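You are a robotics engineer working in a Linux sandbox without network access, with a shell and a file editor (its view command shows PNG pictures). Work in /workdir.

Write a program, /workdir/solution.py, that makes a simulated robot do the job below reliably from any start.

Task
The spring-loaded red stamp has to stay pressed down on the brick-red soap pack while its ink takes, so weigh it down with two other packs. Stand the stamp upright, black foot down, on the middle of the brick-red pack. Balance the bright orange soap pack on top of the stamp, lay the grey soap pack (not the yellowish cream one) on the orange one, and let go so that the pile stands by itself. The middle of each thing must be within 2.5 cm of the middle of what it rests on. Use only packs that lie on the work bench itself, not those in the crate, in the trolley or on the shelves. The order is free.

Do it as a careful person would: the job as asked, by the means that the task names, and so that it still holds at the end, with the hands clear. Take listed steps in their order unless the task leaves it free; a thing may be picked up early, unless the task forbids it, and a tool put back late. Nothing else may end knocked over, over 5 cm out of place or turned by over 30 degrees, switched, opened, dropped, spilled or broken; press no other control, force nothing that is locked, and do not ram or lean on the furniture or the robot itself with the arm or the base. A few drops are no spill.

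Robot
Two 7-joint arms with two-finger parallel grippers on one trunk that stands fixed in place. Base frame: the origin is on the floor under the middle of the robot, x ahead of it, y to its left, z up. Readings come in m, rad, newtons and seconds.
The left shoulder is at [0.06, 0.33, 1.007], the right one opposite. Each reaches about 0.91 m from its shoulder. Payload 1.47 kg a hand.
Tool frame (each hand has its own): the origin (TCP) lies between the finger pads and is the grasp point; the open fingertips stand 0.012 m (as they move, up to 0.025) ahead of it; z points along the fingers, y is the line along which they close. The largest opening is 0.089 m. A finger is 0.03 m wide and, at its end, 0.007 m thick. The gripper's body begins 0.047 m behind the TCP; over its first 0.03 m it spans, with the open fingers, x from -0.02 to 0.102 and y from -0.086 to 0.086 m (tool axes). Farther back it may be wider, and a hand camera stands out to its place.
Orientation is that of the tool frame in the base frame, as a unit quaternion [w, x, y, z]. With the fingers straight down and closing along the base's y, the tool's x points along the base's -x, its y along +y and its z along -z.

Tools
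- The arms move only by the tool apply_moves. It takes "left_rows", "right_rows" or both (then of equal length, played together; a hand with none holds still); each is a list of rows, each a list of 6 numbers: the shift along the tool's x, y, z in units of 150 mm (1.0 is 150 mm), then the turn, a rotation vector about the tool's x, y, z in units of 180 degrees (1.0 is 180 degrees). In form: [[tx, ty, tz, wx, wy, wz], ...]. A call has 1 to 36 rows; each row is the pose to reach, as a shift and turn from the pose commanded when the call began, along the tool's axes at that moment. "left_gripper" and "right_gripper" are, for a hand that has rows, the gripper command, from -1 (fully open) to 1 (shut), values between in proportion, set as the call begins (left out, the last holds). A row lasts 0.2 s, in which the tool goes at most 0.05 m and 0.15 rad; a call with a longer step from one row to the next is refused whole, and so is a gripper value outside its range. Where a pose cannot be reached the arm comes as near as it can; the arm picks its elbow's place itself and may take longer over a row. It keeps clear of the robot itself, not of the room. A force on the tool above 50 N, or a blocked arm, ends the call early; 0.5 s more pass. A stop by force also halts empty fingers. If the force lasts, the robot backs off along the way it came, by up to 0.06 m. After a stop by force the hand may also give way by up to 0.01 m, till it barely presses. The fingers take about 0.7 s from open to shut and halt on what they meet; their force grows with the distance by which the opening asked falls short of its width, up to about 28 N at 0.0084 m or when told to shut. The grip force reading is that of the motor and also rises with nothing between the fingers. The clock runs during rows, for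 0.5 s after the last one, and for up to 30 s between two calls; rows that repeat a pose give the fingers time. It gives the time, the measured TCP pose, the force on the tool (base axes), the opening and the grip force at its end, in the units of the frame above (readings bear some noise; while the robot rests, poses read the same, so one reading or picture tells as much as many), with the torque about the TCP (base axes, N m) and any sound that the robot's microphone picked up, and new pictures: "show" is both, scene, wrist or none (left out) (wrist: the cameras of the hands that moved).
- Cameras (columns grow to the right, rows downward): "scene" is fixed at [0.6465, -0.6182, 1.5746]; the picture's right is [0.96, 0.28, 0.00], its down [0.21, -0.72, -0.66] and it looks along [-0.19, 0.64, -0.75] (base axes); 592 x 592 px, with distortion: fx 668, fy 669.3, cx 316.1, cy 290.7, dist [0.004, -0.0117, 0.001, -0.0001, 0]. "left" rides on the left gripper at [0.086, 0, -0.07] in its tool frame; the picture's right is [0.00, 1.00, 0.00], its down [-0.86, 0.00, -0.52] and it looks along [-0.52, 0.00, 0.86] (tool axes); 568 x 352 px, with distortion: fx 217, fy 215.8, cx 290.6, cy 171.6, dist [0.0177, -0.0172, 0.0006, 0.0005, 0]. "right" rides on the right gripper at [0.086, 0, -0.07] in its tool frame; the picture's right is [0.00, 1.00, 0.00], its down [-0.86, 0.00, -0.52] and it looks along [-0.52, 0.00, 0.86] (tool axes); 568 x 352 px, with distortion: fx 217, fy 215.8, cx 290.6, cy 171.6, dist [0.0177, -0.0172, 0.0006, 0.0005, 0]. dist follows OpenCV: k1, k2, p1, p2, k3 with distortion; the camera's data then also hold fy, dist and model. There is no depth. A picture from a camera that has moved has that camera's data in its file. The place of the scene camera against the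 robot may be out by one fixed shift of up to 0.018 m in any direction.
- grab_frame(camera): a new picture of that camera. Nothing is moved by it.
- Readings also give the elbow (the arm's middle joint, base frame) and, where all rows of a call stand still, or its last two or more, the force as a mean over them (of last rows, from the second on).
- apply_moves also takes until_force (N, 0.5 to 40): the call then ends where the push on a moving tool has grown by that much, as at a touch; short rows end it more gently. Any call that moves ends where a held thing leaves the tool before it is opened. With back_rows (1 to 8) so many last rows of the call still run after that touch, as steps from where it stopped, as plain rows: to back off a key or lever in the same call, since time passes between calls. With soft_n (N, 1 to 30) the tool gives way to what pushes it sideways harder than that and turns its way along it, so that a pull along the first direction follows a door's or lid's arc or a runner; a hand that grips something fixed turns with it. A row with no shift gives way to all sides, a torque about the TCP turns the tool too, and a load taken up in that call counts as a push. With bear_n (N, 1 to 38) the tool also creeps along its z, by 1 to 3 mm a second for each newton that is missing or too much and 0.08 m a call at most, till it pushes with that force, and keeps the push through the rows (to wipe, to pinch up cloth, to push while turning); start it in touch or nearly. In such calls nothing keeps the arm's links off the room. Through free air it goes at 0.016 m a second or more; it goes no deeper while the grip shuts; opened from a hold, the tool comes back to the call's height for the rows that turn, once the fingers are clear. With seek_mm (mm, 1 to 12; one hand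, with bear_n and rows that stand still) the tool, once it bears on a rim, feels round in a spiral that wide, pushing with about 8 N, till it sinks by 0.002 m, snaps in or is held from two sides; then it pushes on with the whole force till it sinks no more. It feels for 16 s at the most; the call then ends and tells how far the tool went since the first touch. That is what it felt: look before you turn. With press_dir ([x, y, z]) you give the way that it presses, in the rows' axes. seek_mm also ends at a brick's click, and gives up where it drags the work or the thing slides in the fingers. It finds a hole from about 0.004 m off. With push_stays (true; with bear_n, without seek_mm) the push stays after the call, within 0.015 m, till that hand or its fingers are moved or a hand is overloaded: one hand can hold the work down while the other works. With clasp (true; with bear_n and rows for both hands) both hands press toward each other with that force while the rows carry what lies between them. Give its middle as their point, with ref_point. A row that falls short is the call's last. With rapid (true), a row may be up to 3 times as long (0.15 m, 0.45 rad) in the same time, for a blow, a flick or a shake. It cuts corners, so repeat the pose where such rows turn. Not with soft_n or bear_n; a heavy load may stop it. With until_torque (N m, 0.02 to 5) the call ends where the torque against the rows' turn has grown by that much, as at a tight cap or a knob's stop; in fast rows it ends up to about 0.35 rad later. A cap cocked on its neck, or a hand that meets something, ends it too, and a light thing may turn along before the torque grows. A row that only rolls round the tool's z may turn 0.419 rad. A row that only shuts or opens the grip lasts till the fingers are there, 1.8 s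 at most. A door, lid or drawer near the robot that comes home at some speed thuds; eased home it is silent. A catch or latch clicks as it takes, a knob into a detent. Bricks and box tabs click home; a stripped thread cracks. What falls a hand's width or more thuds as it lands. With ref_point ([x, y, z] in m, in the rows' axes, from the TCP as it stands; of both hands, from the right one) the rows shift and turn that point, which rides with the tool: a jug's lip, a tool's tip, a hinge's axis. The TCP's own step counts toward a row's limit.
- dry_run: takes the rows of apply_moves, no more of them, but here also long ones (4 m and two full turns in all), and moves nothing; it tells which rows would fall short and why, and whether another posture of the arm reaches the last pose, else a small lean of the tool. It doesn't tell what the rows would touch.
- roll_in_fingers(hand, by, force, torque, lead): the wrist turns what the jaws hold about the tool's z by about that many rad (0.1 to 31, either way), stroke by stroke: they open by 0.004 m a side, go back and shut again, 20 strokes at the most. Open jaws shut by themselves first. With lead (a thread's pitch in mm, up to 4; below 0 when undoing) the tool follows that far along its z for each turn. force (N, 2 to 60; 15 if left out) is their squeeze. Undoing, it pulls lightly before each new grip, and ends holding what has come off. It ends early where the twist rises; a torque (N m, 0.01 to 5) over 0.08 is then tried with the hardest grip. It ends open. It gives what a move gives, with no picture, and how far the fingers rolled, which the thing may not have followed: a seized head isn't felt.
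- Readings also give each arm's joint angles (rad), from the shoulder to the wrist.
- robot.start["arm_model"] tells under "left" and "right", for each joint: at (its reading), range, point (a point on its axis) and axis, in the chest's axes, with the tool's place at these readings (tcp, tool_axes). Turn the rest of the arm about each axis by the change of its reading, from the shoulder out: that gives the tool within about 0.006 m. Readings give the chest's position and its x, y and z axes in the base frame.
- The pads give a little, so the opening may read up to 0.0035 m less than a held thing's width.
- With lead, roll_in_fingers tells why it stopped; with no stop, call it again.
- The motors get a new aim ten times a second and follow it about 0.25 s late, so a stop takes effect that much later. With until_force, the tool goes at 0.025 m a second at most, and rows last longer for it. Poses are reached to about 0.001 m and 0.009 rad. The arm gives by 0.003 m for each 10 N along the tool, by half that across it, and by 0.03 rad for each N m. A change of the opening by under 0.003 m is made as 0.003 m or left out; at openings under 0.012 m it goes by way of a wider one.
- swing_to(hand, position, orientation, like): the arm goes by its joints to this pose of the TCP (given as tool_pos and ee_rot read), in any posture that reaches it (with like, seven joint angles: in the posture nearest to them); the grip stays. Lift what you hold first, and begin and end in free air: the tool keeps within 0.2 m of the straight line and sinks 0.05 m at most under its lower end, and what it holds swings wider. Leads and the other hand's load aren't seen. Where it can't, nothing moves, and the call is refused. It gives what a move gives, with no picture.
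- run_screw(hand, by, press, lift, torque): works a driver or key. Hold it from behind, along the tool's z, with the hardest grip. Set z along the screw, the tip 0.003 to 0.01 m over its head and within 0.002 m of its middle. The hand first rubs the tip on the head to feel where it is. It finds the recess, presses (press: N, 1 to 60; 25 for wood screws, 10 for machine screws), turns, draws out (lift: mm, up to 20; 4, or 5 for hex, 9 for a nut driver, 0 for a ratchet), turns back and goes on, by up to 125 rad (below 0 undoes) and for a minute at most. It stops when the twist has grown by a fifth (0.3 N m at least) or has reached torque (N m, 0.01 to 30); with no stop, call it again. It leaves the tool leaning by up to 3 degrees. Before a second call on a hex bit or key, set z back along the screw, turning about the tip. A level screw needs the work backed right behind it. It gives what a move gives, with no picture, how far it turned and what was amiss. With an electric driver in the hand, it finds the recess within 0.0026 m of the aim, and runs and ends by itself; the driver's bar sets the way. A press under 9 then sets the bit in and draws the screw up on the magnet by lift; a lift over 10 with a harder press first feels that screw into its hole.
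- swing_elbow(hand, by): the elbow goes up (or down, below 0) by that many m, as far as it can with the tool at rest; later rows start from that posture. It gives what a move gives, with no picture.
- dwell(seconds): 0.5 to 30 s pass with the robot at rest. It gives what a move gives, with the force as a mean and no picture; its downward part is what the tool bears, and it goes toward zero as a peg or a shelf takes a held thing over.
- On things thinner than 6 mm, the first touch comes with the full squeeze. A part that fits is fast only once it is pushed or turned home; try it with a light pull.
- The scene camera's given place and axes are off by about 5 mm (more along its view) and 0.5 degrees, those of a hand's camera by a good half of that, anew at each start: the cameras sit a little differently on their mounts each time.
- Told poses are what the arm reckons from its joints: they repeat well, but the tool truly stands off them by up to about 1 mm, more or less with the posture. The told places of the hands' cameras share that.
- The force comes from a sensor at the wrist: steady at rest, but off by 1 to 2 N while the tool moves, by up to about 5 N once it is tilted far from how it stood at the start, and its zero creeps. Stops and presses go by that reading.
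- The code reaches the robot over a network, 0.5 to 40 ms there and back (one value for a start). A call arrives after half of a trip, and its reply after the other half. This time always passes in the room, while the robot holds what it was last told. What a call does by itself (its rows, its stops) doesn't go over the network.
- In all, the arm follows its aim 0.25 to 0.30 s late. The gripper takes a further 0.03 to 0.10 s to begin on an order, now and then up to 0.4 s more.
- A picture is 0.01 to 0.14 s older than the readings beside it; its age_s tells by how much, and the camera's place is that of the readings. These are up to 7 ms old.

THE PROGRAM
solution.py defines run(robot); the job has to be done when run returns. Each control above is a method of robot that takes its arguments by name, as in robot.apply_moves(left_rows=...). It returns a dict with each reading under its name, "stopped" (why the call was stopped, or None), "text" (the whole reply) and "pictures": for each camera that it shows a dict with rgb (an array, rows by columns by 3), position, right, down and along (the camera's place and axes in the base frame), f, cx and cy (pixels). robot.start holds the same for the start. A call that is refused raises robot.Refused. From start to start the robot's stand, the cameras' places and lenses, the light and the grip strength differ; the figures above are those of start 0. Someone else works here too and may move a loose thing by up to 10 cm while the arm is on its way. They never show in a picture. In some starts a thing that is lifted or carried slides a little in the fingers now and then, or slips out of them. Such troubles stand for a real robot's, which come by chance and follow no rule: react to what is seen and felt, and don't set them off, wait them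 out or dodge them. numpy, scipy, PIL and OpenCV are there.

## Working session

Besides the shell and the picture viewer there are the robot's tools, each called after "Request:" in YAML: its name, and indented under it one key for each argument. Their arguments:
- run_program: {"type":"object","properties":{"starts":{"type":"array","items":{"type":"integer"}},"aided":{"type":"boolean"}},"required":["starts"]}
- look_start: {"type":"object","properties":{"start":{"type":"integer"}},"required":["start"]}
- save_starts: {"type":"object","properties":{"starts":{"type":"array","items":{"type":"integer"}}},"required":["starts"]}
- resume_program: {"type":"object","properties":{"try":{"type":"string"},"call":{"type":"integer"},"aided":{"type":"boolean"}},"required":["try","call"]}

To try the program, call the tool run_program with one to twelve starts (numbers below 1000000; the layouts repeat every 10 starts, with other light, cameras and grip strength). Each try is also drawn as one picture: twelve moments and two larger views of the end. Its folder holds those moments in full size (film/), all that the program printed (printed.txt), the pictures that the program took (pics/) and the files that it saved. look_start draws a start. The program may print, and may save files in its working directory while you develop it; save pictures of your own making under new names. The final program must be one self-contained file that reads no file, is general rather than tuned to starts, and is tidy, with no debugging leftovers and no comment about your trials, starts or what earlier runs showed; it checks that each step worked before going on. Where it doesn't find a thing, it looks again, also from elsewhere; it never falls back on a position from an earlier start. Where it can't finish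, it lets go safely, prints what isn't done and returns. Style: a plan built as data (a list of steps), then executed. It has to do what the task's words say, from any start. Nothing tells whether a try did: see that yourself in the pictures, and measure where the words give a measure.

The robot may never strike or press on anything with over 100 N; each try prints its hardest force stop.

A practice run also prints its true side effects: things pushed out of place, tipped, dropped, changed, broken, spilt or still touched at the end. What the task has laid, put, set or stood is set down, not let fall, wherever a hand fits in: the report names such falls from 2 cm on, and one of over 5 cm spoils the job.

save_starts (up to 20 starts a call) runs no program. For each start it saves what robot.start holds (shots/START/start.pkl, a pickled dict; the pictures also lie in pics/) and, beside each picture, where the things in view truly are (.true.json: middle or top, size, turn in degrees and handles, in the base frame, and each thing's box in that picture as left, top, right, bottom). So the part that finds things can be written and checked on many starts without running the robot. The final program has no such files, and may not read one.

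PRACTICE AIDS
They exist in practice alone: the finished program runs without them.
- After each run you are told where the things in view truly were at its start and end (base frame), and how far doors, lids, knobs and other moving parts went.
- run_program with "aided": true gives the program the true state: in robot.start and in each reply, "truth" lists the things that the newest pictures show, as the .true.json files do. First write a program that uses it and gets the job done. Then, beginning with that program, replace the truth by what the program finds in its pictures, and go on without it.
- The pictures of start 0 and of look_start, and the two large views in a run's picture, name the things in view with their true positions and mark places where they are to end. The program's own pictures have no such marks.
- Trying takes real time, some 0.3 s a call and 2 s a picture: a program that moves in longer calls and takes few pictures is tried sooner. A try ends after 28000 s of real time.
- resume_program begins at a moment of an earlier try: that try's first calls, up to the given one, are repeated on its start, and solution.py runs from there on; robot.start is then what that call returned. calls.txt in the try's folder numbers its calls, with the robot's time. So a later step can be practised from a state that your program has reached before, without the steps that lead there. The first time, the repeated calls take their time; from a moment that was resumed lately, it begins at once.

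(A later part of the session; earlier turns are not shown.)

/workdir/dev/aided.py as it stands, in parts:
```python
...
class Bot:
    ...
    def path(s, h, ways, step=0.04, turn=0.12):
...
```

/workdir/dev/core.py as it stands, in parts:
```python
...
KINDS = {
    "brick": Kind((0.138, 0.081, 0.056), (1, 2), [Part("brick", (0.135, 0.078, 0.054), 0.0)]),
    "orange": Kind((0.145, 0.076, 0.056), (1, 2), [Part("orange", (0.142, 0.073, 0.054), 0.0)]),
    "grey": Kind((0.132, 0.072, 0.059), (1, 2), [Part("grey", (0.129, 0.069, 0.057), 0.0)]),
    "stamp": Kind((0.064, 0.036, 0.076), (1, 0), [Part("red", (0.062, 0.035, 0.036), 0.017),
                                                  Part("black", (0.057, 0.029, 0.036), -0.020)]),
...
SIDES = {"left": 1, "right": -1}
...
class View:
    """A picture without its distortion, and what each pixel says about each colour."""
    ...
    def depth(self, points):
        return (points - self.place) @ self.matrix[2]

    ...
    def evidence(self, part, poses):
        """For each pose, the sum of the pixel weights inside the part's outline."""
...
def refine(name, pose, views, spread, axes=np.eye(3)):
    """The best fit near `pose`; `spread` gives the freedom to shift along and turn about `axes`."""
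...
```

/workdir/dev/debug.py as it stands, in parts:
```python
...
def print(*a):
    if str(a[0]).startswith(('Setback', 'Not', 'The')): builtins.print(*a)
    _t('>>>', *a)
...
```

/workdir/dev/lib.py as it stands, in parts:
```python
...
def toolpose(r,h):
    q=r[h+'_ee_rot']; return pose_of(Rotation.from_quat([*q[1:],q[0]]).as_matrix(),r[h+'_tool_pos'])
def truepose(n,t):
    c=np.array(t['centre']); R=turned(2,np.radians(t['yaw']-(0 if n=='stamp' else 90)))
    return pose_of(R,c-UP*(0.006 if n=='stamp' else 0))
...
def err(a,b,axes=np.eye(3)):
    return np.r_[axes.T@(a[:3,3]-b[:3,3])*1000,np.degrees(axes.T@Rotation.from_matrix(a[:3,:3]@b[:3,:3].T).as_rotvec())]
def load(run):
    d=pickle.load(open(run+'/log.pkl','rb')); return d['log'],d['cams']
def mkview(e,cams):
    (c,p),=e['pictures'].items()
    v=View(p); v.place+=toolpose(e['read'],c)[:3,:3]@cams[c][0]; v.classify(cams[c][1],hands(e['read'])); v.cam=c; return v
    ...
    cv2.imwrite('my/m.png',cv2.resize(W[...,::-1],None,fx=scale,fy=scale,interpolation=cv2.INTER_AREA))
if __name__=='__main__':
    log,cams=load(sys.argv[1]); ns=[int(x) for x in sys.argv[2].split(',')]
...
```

View /workdir/my/m.png

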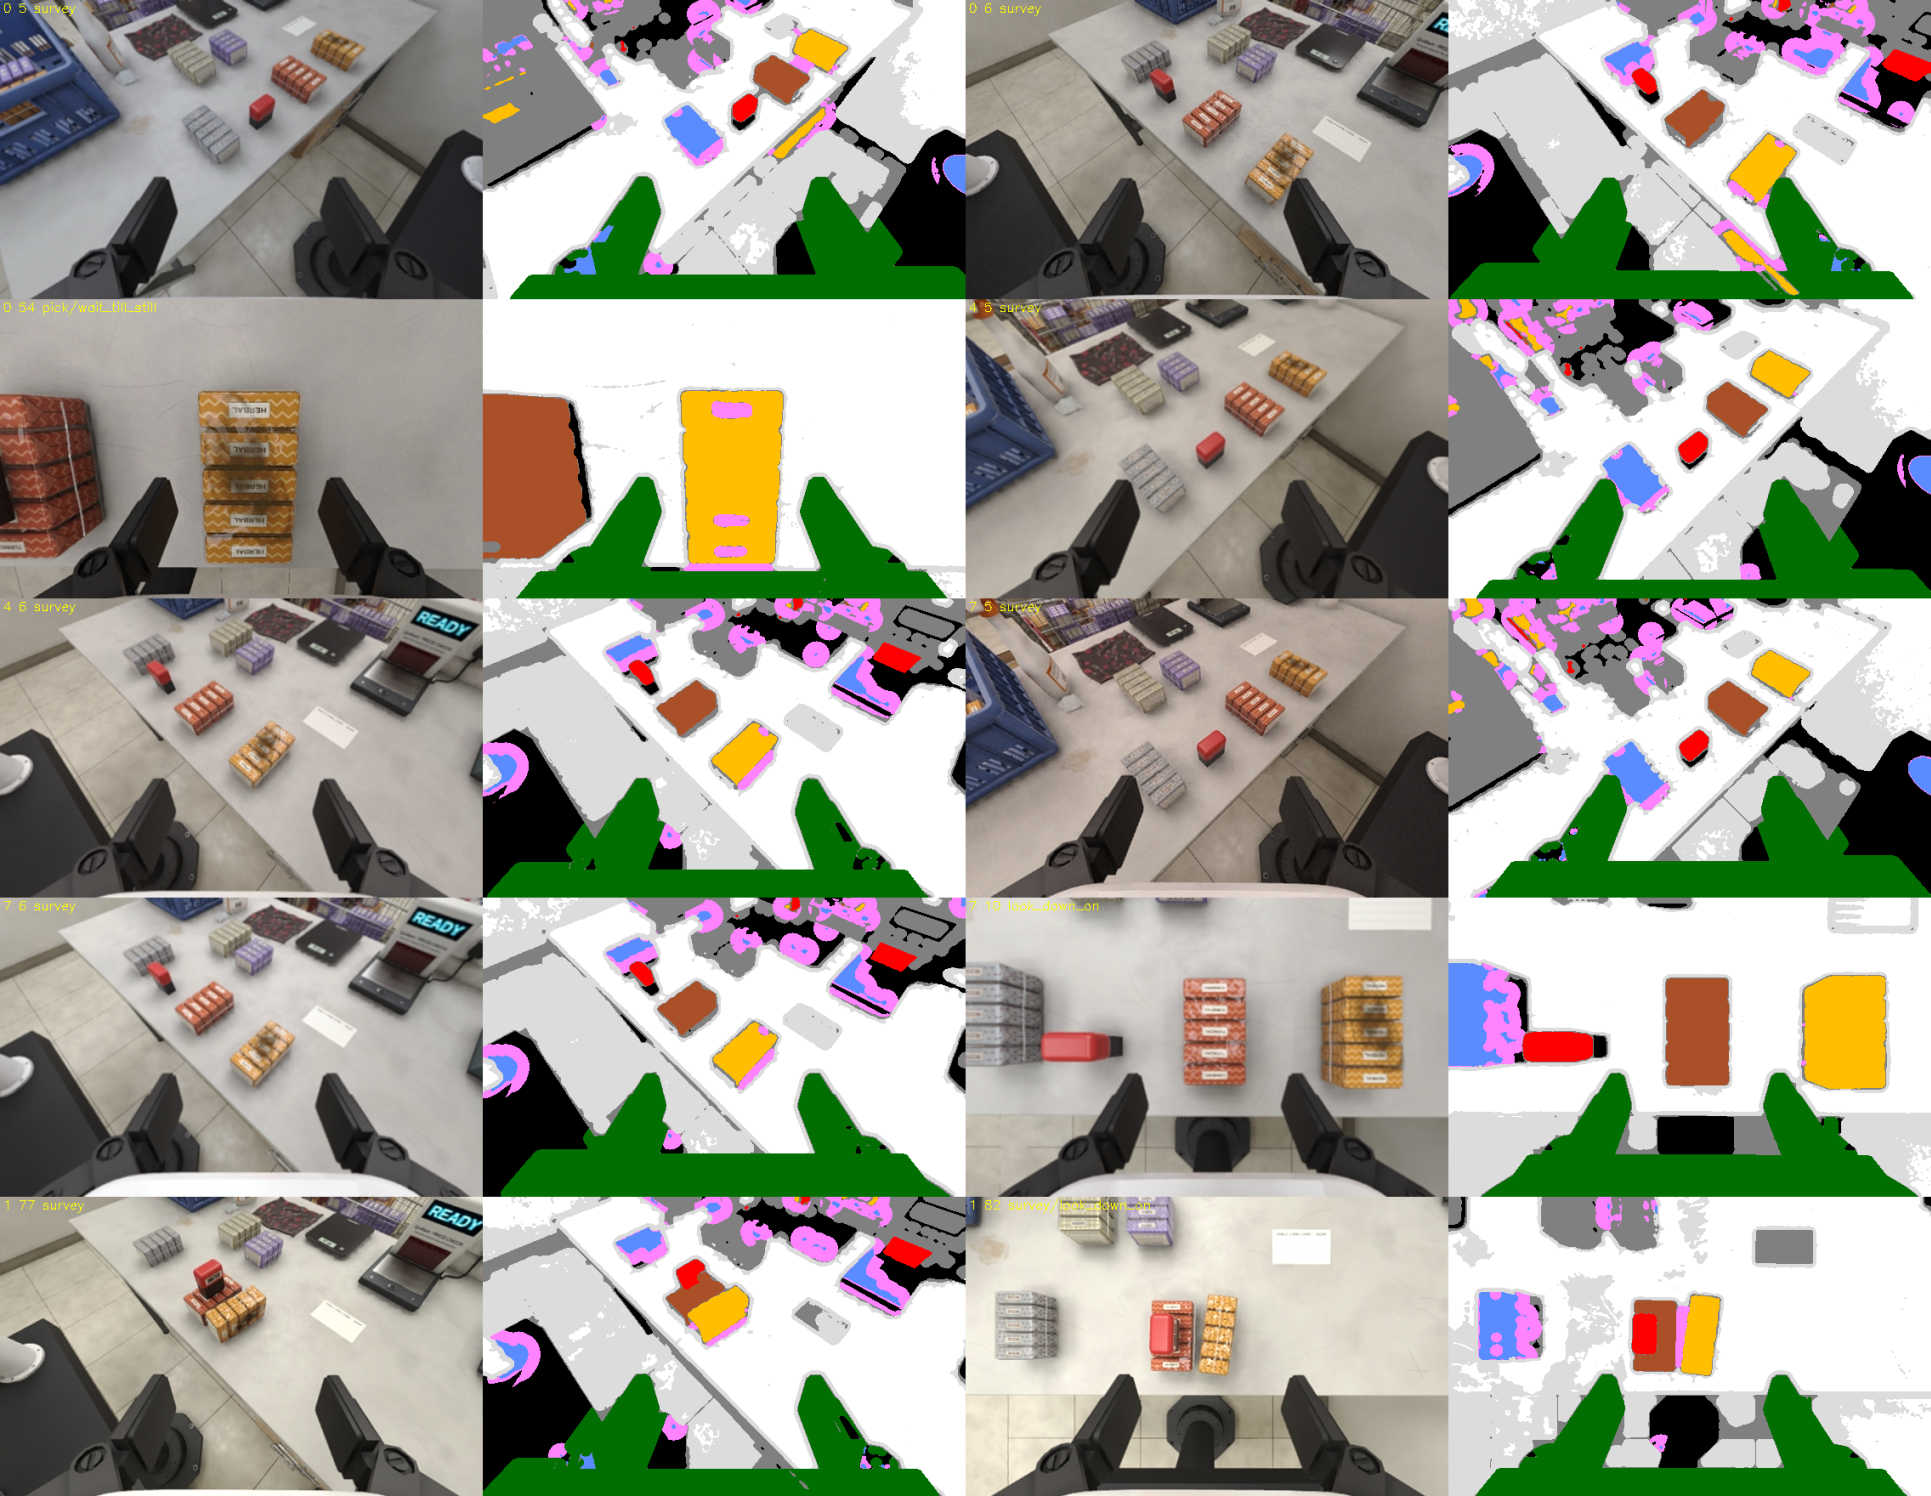

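```bash
cd /workdir; cat > dev/cases.py <<'E'
"""collect (kind of case, thing, [entries], cams) from the logs -> my/cases.pkl"""
import sys; sys.path.insert(0,'dev')
from lib import *
import sizes
cases=[]
def ok(t): return t['tilt']<=1
for run in sorted(glob.glob('runs/008*')):
    log,cams=load(run); cnt={}
    def add(k,n,es):
        if not ok(es[-1]['truth'][n]): return
        cnt[k,n]=cnt.get((k,n),0)+1
        if cnt[k,n]<=(2 if k in('survey','hover') else 1): cases.append((k,n,es,cams,run))
    for i,e in enumerate(log):
        c=list(e['pictures'])[0]
        if e['n']>112: break
        if e['tag']=='survey' and c=='right':
            for n in KINDS:
                if n=='stamp' and e['truth']['orange']['centre'][2]>0.99: continue
                if n=='orange' and e['truth']['orange']['centre'][2]>0.99: add('survey-pile',n,log[i-1:i+1]); add('survey-pile','brick',log[i-1:i+1]); continue
                add('survey',n,log[i-1:i+1])
        if e['tag']=='look_down_on': add('above','stamp' if e['truth']['stamp']['centre'][2]>0.93 else 'brick',[e])
        if e['tag']=='pick/wait_till_still':
            p=toolpose(e['read'],c)[:3,3]; n=min(KINDS,key=lambda n:np.linalg.norm(np.array(e['truth'][n]['centre'])[:2]-p[:2]))
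            add('hover' if p[2]>0.98 else 'near',n,[e])
        if e['tag']=='pick': add('grip',e['held'],[e])
        if e['tag']=='put/line_up' and c=='right': add('held2',e['held'],log[i-1:i+1])
for run in sorted(glob.glob('runs/00[345]*')):
    log,cams=sizes.load(run); done=set()
    for e in log:
        if e['tag'] in('grey:far','grey:near','grey:grip') and e['tag'] not in done and 'left' in e['pictures'] and 'left' in cams and ok(e['truth']['grey']):
            done.add(e['tag']); cases.append(({'far':'hover'}.get(e['tag'][5:],e['tag'][5:]),'grey',[dict(e,pictures={'left':e['pictures']['left']})],cams,run))
pickle.dump(cases,open('my/cases.pkl','wb')); print(len(cases))
E
cat > dev/evalfit.py <<'E'
import sys; sys.path.insert(0,'dev')
from lib import *
cases=pickle.load(open('my/cases.pkl','rb'))
def slim(v,n):
    w=View.__new__(View); w.place,w.matrix,w.cam=v.place,v.matrix,v.cam; w.sums={p.colour:v.sums[p.colour].astype(np.float32) for p in KINDS[n].parts}; return w
def prepare(names):
    cache={}; out=[]
    for k,n,es,cams,run in cases:
        if n not in names: continue
        vs=[]
        for e in es:
            if id(e) not in cache:
                if len(cache)>4: cache.clear()
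                cache[id(e)]=mkview(e,cams)
            vs.append(slim(cache[id(e)],n))
        e=es[-1]; T=truepose(n,e['truth'][n])
        h=min(SIDES,key=lambda h:np.linalg.norm(toolpose(e['read'],h)[:3,3]-T[:3,3]))
        out.append((k,n,vs,T,toolpose(e['read'],h)[:3,:3]))
    return out
def report(data):
    R={}
    for k,n,vs,T,ax in data:
        if k in('grip','held2'): f=refine(n,T,vs,[.004,0,.004,0,.06,0],ax); d=err(f,T,ax)
        else: f=refine(n,T,vs,[.004,.004,.004*(k.startswith('survey')),0,0,.05]); d=err(f,T)
        R.setdefault((n,k),[]).append(d)
    for k,l in sorted(R.items()): print(f'{k[0]:7}{k[1]:12}',len(l),'mean',np.mean(l,0),'sd',np.std(l,0))
def fit_sizes(data):
    for n in KINDS:
        l=[d for d in data if d[1]==n]
        for j,part in enumerate(KINDS[n].parts if l else []):
            from scipy.optimize import minimize
            def mk(s): return part._replace(size=tuple(np.array(part.size)+s[:3]/1000),rise=part.rise+s[3]/1000,bevel=abs(part.bevel+s[4]/1000))
            def merit(s): return -sum(v.evidence(mk(s),T[None])[0]*v.depth(T[:3,3])**2 for k,_,vs,T,ax in l for v in vs)
            s=minimize(merit,np.zeros(5),method='Nelder-Mead',options=dict(initial_simplex=np.r_[np.zeros((1,5)),2*np.eye(5)],xatol=.1,fatol=1,maxfev=250)).x
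            p=mk(s); print(n,p.colour,np.array(p.size)*1000,round(p.rise*1000,1),round(p.bevel*1000,1))
if __name__=='__main__':
    data=prepare(sys.argv[2].split(',') if len(sys.argv)>2 else list(KINDS))
    if 's' in sys.argv[1]: fit_sizes(data)
    if 'r' in sys.argv[1]: report(data)
E
time python3 dev/cases.py; time python3 dev/evalfit.py sr
```

```text
227
brick brick [129.9  77.4  75.4] 9.6 17.5
orange orange [143.5  73.8  60.4] 6.4 11.8
grey grey [126.7  66.2  58.7] 6.7 8.3
stamp red [58.2 34.5 48.6] 19.3 7.7
stamp black [58.6 27.4 27.9] -24.3 11.6
brick  above        10 mean [1.1 0.2 0.  0.  0.  0.2] sd [0.6 0.7 0.  0.  0.  0.2]
brick  survey       20 mean [ 3.1 -0.3 -0.3 -0.  -0.   0.9] sd [1.  1.1 1.4 0.  0.  0.8]
brick  survey-pile  9 mean [ 4.4 -0.5 -1.3  0.   0.   0.4] sd [0.9 1.4 1.1 0.  0.  0.7]
grey   grip         11 mean [ 0.1 -0.   4.   0.   0.2 -0. ] sd [0.9 0.  3.  0.  3.1 0. ]
grey   hover        11 mean [-0.7  0.   0.   0.   0.   0.2] sd [1.2 0.5 0.  0.  0.  0.2]
grey   near         11 mean [ 0.  -0.1  0.   0.   0.   0.3] sd [1.6 0.5 0.  0.  0.  0.2]
grey   survey       20 mean [ 2.3  1.8 -1.3  0.   0.  -1.6] sd [1.2 0.9 1.2 0.  0.  0.9]
orange grip         10 mean [ 0.6 -0.   0.2  0.  -2.7 -0. ] sd [0.3 0.  0.7 0.  1.1 0. ]
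orange held2        9 mean [ 0.6  0.   0.2 -0.  -1.7  0. ] sd [0.5 0.  0.6 0.  0.6 0. ]
orange hover        12 mean [ 1.9  0.3  0.  -0.   0.   0.5] sd [0.6 0.6 0.  0.  0.  0.2]
orange near         10 mean [ 1.4 -1.   0.   0.   0.   0.5] sd [1.  3.6 0.  0.  0.  0.2]
orange survey       20 mean [ 3.6 -0.   0.6  0.   0.   1.8] sd [1.2 0.8 1.8 0.  0.  0.4]
orange survey-pile  9 mean [ 2.3 -0.5  1.9  0.   0.  -0.3] sd [1.1 1.1 0.8 0.  0.  0.6]
stamp  above        10 mean [ 1.2  0.4  0.   0.   0.  -0.2] sd [0.5 0.6 0.  0.  0.  0.5]
stamp  grip         10 mean [-1.4  0.   3.   0.   4.   0. ] sd [0.4 0.  0.9 0.  0.3 0. ]
stamp  held2        3 mean [ 1.5  0.   0.3 -0.   4.  -0. ] sd [1.9 0.  1.6 0.  4.3 0. ]
stamp  hover        12 mean [-0.3  2.4  0.   0.   0.  -0. ] sd [0.5 0.5 0.  0.  0.  0.4]
stamp  near         10 mean [-0.2  2.4  0.   0.   0.  -0.1] sd [0.4 0.4 0.  0.  0.  0.3]
stamp  survey       20 mean [ 0.2  0.4  0.9 -0.  -0.   2.5] sd [0.9 1.2 1.1 0.  0.  2.7]
real	0m4.173s
user	0m3.086s
sys	0m1.026s

real	0m30.104s
user	0m29.843s
sys	0m0.763s
```

```bash
cd /workdir && ls dev runs && wc -l dev/core.py && sed -n 1,330p dev/core.py
```

```text
dev:
aided.py
base.py
build.sh
cases.py
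colstat.py
core.py
cues.py
debug.py
ed.py
ev.sh
evalfit.py
evalvis.py
exp_shape.py
lib.py
look1.py
mont.py
rect.py
showlog.py
sizes.py
tips.py
vis.py

runs:
003_start0
004_start1
004_start10
004_start2
004_start3
004_start4
004_start5
004_start6
004_start7
004_start8
004_start9
005_start1
005_start10
005_start3
005_start4
005_start5
005_start8
007_start0
008_start0
008_start1
008_start2
008_start3
008_start4
008_start5
008_start6
008_start7
008_start8
008_start9
909 dev/core.py
"""Stand the stamp on the brick-red pack and weigh it down with the orange and the grey pack.

The things are found by fitting box models to colour masks from the two hand cameras. From what
is seen, a plan is built as a list of steps and then executed, each step being checked by sight
and touch. After a setback the robot lets go safely, looks again and builds a new plan.

Poses are 4 x 4 matrices in the base frame. A thing's x runs along its length, its z upward.
"""
import itertools
from collections import namedtuple

import cv2
import numpy as np
from scipy.ndimage import map_coordinates
from scipy.spatial.transform import Rotation

# ---------------------------------------------------------------------------------- the job

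Step = namedtuple("Step", "thing base")
BENCH = "bench"
PILE = [Step("stamp", "brick"), Step("orange", "stamp"), Step("grey", "orange")]

# A part is a box of one colour, `rise` above the thing's middle; the first part is the one to grip.
Part = namedtuple("Part", "colour size rise bevel", defaults=(0.0, 0.0))
Kind = namedtuple("Kind", "size grip_axes parts")
KINDS = {
    "brick": Kind((0.138, 0.081, 0.056), (1, 2), [Part("brick", (0.135, 0.078, 0.054), 0.0)]),
    "orange": Kind((0.145, 0.076, 0.056), (1, 2), [Part("orange", (0.142, 0.073, 0.054), 0.0)]),
    "grey": Kind((0.132, 0.072, 0.059), (1, 2), [Part("grey", (0.129, 0.069, 0.057), 0.0)]),
    "stamp": Kind((0.064, 0.036, 0.076), (1, 0), [Part("red", (0.062, 0.035, 0.036), 0.017),
                                                  Part("black", (0.057, 0.029, 0.036), -0.020)]),
}
TITLES = {"brick": "the brick-red pack", "orange": "the orange pack", "grey": "the grey pack",
          "stamp": "the stamp", BENCH: "the bench"}

CENTRED = 0.018          # largest measured offset of a thing from the middle of its base
CLEARANCE = 0.042        # kept under the hand and its load on the way
CLUTTER_HEIGHT = 0.06    # allowed for the other things on the bench
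MAX_SETBACKS = 5

# -------------------------------------------------------------------------------- the robot

SIDES = {"left": 1, "right": -1}
SHOULDERS = {hand: np.array([0.06, 0.33 * side, 1.007]) for hand, side in SIDES.items()}
OTHER = {"left": "right", "right": "left"}
FULL_OPENING = 0.0888
CAMERA_TILT = 0.545      # between a hand camera's line of sight and the fingers
ROWS_PER_CALL = 22
FINGERTIP = np.array([[15, 8, -2], [15, 8, 12], [15, 3, 12], [13, 1, 12],
                      [-13, 1, 12], [-15, 1, 10], [-15, 1, -2]]) / 1000
WORK_AREA = np.mgrid[0.40:0.90:0.01, -0.65:0.65:0.01].transpose(1, 2, 0)
WORK_MIDDLE = np.array([0.60, 0.0])
USUAL_BENCH_HEIGHT = 0.85

UP = np.array([0.0, 0.0, 1.0])
CORNERS = np.array(list(itertools.product((-0.5, 0.5), repeat=3)))
RING = np.array([[-1, -1], [1, -1], [1, 1], [-1, 1]])
EDGES = np.array([(k, k - k % 4 + (k + 1) % 4) for k in range(12)] + [(k, k + 4) for k in range(8)])
FINGERS_DOWN = np.diag([1.0, -1.0, -1.0])
RNG = np.random.default_rng(0)


class Setback(Exception):
    """Something didn't go as planned; the robot has to look again."""


# --------------------------------------------------------------------------------- geometry

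def pose_of(turn, place):
    turn, place = np.asarray(turn), np.asarray(place)
    pose = np.zeros(np.broadcast_shapes(turn.shape[:-2], place.shape[:-1]) + (4, 4))
    pose[..., :3, :3], pose[..., :3, 3], pose[..., 3, 3] = turn, place, 1.0
    return pose


def shifted(pose, shift):
    return pose_of(pose[..., :3, :3], pose[..., :3, 3] + shift)


def placed(pose, points):
    return points @ np.swapaxes(pose[..., :3, :3], -1, -2) + pose[..., None, :3, 3]


def turned(axis, angles):
    return Rotation.from_rotvec(np.multiply.outer(angles, np.eye(3)[axis])).as_matrix()


def wrapped(angle, period=2 * np.pi):
    return (angle + period / 2) % period - period / 2


def difference(a, b):
    """Distance and angle between two poses."""
    turn = Rotation.from_matrix(a[:3, :3].T @ b[:3, :3])
    return np.linalg.norm(a[:3, 3] - b[:3, 3]), turn.magnitude()


def yaw_of(pose):
    return np.arctan2(pose[1, 0], pose[0, 0])


def box_points(low, high, pitch=0.012):
    """Points all over the surface of a box."""
    lines = [np.linspace(a, b, int(np.ceil(abs(b - a) / pitch)) + 1) for a, b in zip(low, high)]
    grid = np.stack(np.meshgrid(*lines), -1).reshape(-1, 3)
    return grid[(np.isclose(grid, low) | np.isclose(grid, high)).any(1)]


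def thing_points(name):
    half = np.array(KINDS[name].size) / 2
    return box_points(-half, half)


def part_corners(part):
    """Three rings of four corners: the bottom, the start of the bevel and the top."""
    half = np.array(part.size) / 2
    rings = ((0.0, -half[2]), (0.0, half[2] - part.bevel), (part.bevel, half[2]))
    return np.concatenate([np.c_[RING * (half[:2] - inset), np.full(4, z + part.rise)] for inset, z in rings])


def half_height(name, pose):
    return np.abs(pose[..., 2, :3]) @ KINDS[name].size / 2


def way_out(name, pose, points, direction, margin):
    """How far points must go along `direction` to get past the thing; -inf if it isn't in the way."""
    local = (points - pose[:3, 3]) @ pose[:3, :3]
    along = direction @ pose[:3, :3] + 1e-9
    half = (np.array(KINDS[name].size) / 2 + margin) * np.sign(along)
    entry, leave = ((-half - local) / along).max(-1), ((half - local) / along).min(-1)
    return np.where(entry < leave, leave, -np.inf).max(-1)


def best_step(merit, spread, rounds=14, count=120):
    """The step, of about the size `spread`, with the highest merit (cross-entropy search)."""
    mean, cover = np.zeros(len(spread)), np.diag(np.square(spread))
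    for _ in range(rounds):
        steps = RNG.multivariate_normal(mean, cover, count)
        best = steps[np.argsort(-merit(steps))[:count // 7]]
        cover = 0.25 * cover + 0.75 * (best - mean).T @ (best - mean) / len(best)
        mean = best.mean(0)
    return mean


# ------------------------------------------------------------------------ shape of the arms

def tool_turn(heading, roll, lean):
    """`heading` is where the camera side faces; with `lean` > 0 the fingers point that way too."""
    angles = np.stack(np.broadcast_arrays(heading, roll, -lean), -1)
    return Rotation.from_euler("ZXY", angles).as_matrix() @ FINGERS_DOWN


def bearing(hand, pose):
    offset = pose[..., :3, 3] - SHOULDERS[hand]
    return np.arctan2(offset[..., 1], offset[..., 0])


def tool_angles(hand, pose):
    """Heading, roll and lean, the heading taken so that the wrist is least wound up."""
    closing = -pose[..., :3, 1]
    heading = np.arctan2(-closing[..., 0], closing[..., 1])
    heading = bearing(hand, pose) + wrapped(heading - bearing(hand, pose))
    roll = np.arcsin(np.clip(closing[..., 2], -1, 1))
    return np.array([heading, roll, np.arctan2(pose[..., 2, 0], -pose[..., 2, 2])])


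def spare_reach(hand, pose):
    along = pose[..., :3, 2]
    wrist = pose[..., :3, 3] - 0.247 * along - SHOULDERS[hand]
    axial = (wrist * along).sum(-1)
    radial = np.linalg.norm(wrist - axial[..., None] * along, axis=-1)
    return 0.649 - np.hypot(axial, radial - 0.076)


def strain(hand, pose):
    """How awkward it is to work at a tool pose; inf if it can't be done."""
    heading, roll, lean = tool_angles(hand, pose)
    winding = np.abs(heading - bearing(hand, pose))
    spare = np.minimum(spare_reach(hand, pose), spare_reach(hand, shifted(pose, 0.08 * UP)))
    cost = 0.5 * np.abs(lean - 0.35) + 0.1 * winding + np.abs(roll) + 8 * np.maximum(0.05 - spare, 0)
    possible = (spare > 0.012) & (winding < 2.7) & (np.abs(roll) < 1.05) & (np.abs(lean - 0.4) < 1.1)
    return np.where(possible, cost, np.inf)


def approach(pose):
    """The most upward way along which a thing can leave the open fingers."""
    closing = pose[:3, 1]
    return (UP - closing * closing[2]) / np.sqrt(1 - closing[2] ** 2)


def between(hand, start, end, pace=0.03):
    """Tool poses, one a row, that ease from `start` to `end`."""
    first, last = tool_angles(hand, start), tool_angles(hand, end)
    shift = end[:3, 3] - start[:3, 3]
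    count = int(max(np.linalg.norm(shift) / pace, np.linalg.norm(last - first) / 0.085)) + 1
    share = (1 - np.cos(np.pi * np.arange(1, count + 1) / count))[:, None] / 2
    return pose_of(tool_turn(*(first + share * (last - first)).T), start[:3, 3] + share * shift)


def hand_boxes(opening):
    """The black and the white parts of a hand, as pairs of corners in the tool frame."""
    gap = opening / 2
    ahead = 0.013 * np.sqrt(max(0.0, 1 - opening / FULL_OPENING))
    black = [((-0.016, gap, ahead - 0.030), (0.016, gap + 0.014, ahead + 0.013)),
             ((-0.014, gap, -0.048), (0.014, gap + 0.030, 2 * ahead - 0.036)),
             ((-0.008, 0.050, -0.088), (0.008, 0.056 + 0.7 * gap, ahead - 0.048))]
    black += [((low[0], -high[1], low[2]), (high[0], -low[1], high[2])) for low, high in black]
    black += [((-0.056, -0.020, -0.130), (-0.026, 0.020, -0.078)),
              ((0.072, -0.016, -0.105), (0.112, 0.016, -0.058))]
    white = [((-0.022, -0.050, -0.080), (0.031, 0.050, -0.045)),
             ((-0.030, -0.052, -0.150), (0.036, 0.052, -0.080)),
             ((-0.050, -0.050, -0.300), (0.050, 0.050, -0.150))]
    return black, white


def hand_points(*openings):
    boxes = {box for opening in openings for group in hand_boxes(opening) for box in group}
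    return np.concatenate([box_points(*box, pitch=0.018) for box in boxes])


# ----------------------------------------------------------------------------------- seeing

def morph(mask, operation, radius):
    disc = cv2.getStructuringElement(cv2.MORPH_ELLIPSE, (2 * radius + 1, 2 * radius + 1))
    return cv2.morphologyEx(mask.astype(np.uint8), operation, disc) > 0


def blur(image, width):
    return cv2.GaussianBlur(image, (0, 0), width)


class View:
    """A picture without its distortion, and what each pixel says about each colour."""

    def __init__(self, picture):
        lens = np.array([[picture["f"], 0, picture["cx"]],
                         [0, picture.get("fy", picture["f"]), picture["cy"]], [0, 0, 1]])
        self.shape = picture["rgb"].shape[:2]
        self.place = np.array(picture["position"])
        self.matrix = lens @ np.array([picture["right"], picture["down"], picture["along"]])
        maps = cv2.initUndistortRectifyMap(lens, np.array(picture.get("dist", np.zeros(5))), None,
                                           lens, self.shape[::-1], cv2.CV_32FC1)
        self.rgb = cv2.remap(picture["rgb"].astype(np.float32), *maps, cv2.INTER_LINEAR,
                             borderMode=cv2.BORDER_REPLICATE)
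        self.log = np.log(blur(self.rgb, 0.8) + 8)

    def depth(self, points):
        return (points - self.place) @ self.matrix[2]

    def project(self, points):
        seen = (points - self.place) @ self.matrix.T
        return seen[..., :2] / np.maximum(seen[..., 2:], 0.01)

    def sample(self, image, points):
        return map_coordinates(image, np.moveaxis(self.project(points)[..., ::-1], -1, 0), order=1)

    def outline(self, points):
        mask = np.zeros(self.shape, np.uint8)
        points = points[self.depth(points) > 0.025]
        if len(points):
            cv2.fillConvexPoly(mask, cv2.convexHull(self.project(points).round().astype(np.int32)), 1)
        return mask > 0

    def mount_error(self, tool, opening):
        """How far the camera sits from its told place (tool axes), judged by the fingertips."""
        line = np.concatenate([np.linspace(a, b, 8) for a, b in zip(FINGERTIP, FINGERTIP[1:])])
        outward = 0.08 * (line - [0, 0.0045, 0])
        rims = np.array([line + outward, line - outward]) + [0, opening / 2, 0]
        rims = np.concatenate([rims, rims * [1, -1, 1]], 1)
        light = blur(np.sqrt(self.rgb.mean(2)), 1.0)

        def contrast(errors):
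            outside, inside = self.sample(light, placed(tool, rims[:, None] - errors[:, None]))
            return (outside - inside).mean(1)

        return best_step(contrast, [0.003] * 3, count=300)

    def bench_colour(self, bench_points):
        colours = np.stack([self.sample(self.log[..., k], bench_points) for k in range(3)], -1)
        colours = colours[colours.min(1) > 0]
        light = colours.mean(1, keepdims=True)
        bright = light[:, 0] > np.percentile(light, 80) - 0.3
        return np.median((colours - light)[bright], 0) + np.median(light[bright])

    def hands_in(self, hands, light, chroma):
        black, white = np.zeros((2,) + self.shape, bool)
        for tool, opening in hands:
            for mask, boxes in zip((black, white), hand_boxes(opening)):
                for box in boxes:
                    mask |= self.outline(placed(tool, box_points(*box)))
        dull = morph((light < -0.8) & (chroma < 0.2) | (light < -1.2), cv2.MORPH_DILATE, 1)
        return morph(black, cv2.MORPH_DILATE, 8) & dull | morph(white, cv2.MORPH_DILATE, 4) & (chroma < 0.15)

    def classify(self, bench_colour, hands):
        """Colours are taken relative to the bench, which cancels the light and the colour cast."""
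        log = self.log - bench_colour
        red, blue, light = log[..., 0] - log[..., 1], log[..., 2] - log[..., 1], log.max(2)
        hue, chroma = np.degrees(np.arctan2(blue, red)), np.hypot(red, blue)
        bluish = blur(blue - red, 1.0) > 0.02
        detail = blur(np.abs(blur(log.mean(2), 0.7) - blur(log.mean(2), 2.0)), 1.0)
        self.hands = self.hands_in(hands, light, chroma)
        smooth = morph((detail < 0.008) & (chroma < 0.12) & (light > -0.6) & ~self.hands, cv2.MORPH_OPEN, 3)
        smooth &= ~bluish
        share = blur(smooth.astype(float), 3)
        backdrop = blur(log * smooth[..., None], 3) / (share[..., None] + 1e-6)
        plain = smooth | morph((share > 0.01) & (np.abs(log - backdrop).max(2) < 0.14), cv2.MORPH_OPEN, 1)
        self.bare = smooth & (chroma < 0.035) & (light < 0.17)
        masks = {
            "red": (np.abs(hue) < 9) & (chroma > 0.35),
            "brick": (hue < -10) & (hue > -34) & (chroma > 0.2),
            "orange": (hue < -42) & (hue > -76) & (chroma > 0.24),
            "grey": bluish & (chroma < 0.075) & (light > -0.85) & (light < 0.1) & ~plain,
            "black": ((light < -0.55) & (chroma < 0.12) | (light < -1.1) & (chroma < 0.4)) & ~plain,
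        }
        pale = morph(~plain & ~self.hands & (chroma < 0.2) & (light > -1.3), cv2.MORPH_OPEN, 2)
        self.masks, self.sums = {}, {}
        for colour, mask in masks.items():
            mask = morph(mask & ~self.hands, cv2.MORPH_OPEN, 1)
            self.masks[colour] = morph(mask, cv2.MORPH_CLOSE, 6)
            labels = pale & morph(mask, cv2.MORPH_DILATE, 14) & (colour not in ("red", "black"))
            weight = np.select([mask, plain & ~self.masks[colour], self.masks[colour], labels], [1.0, -1.0, 0.7, 0.3], -0.1)
            self.sums[colour] = cv2.integral(weight)

    def total(self, colour, left, right, top, bottom):
        """Sums of the colour's pixel weights over rectangles."""
        corners = np.array([[bottom, top, bottom, top], [right, right, left, left]]) + 0.5
        sums = map_coordinates(self.sums[colour], corners, order=1, mode="nearest")
        return sums[0] - sums[1] - sums[2] + sums[3]

    def evidence_near(self, part, points):
```

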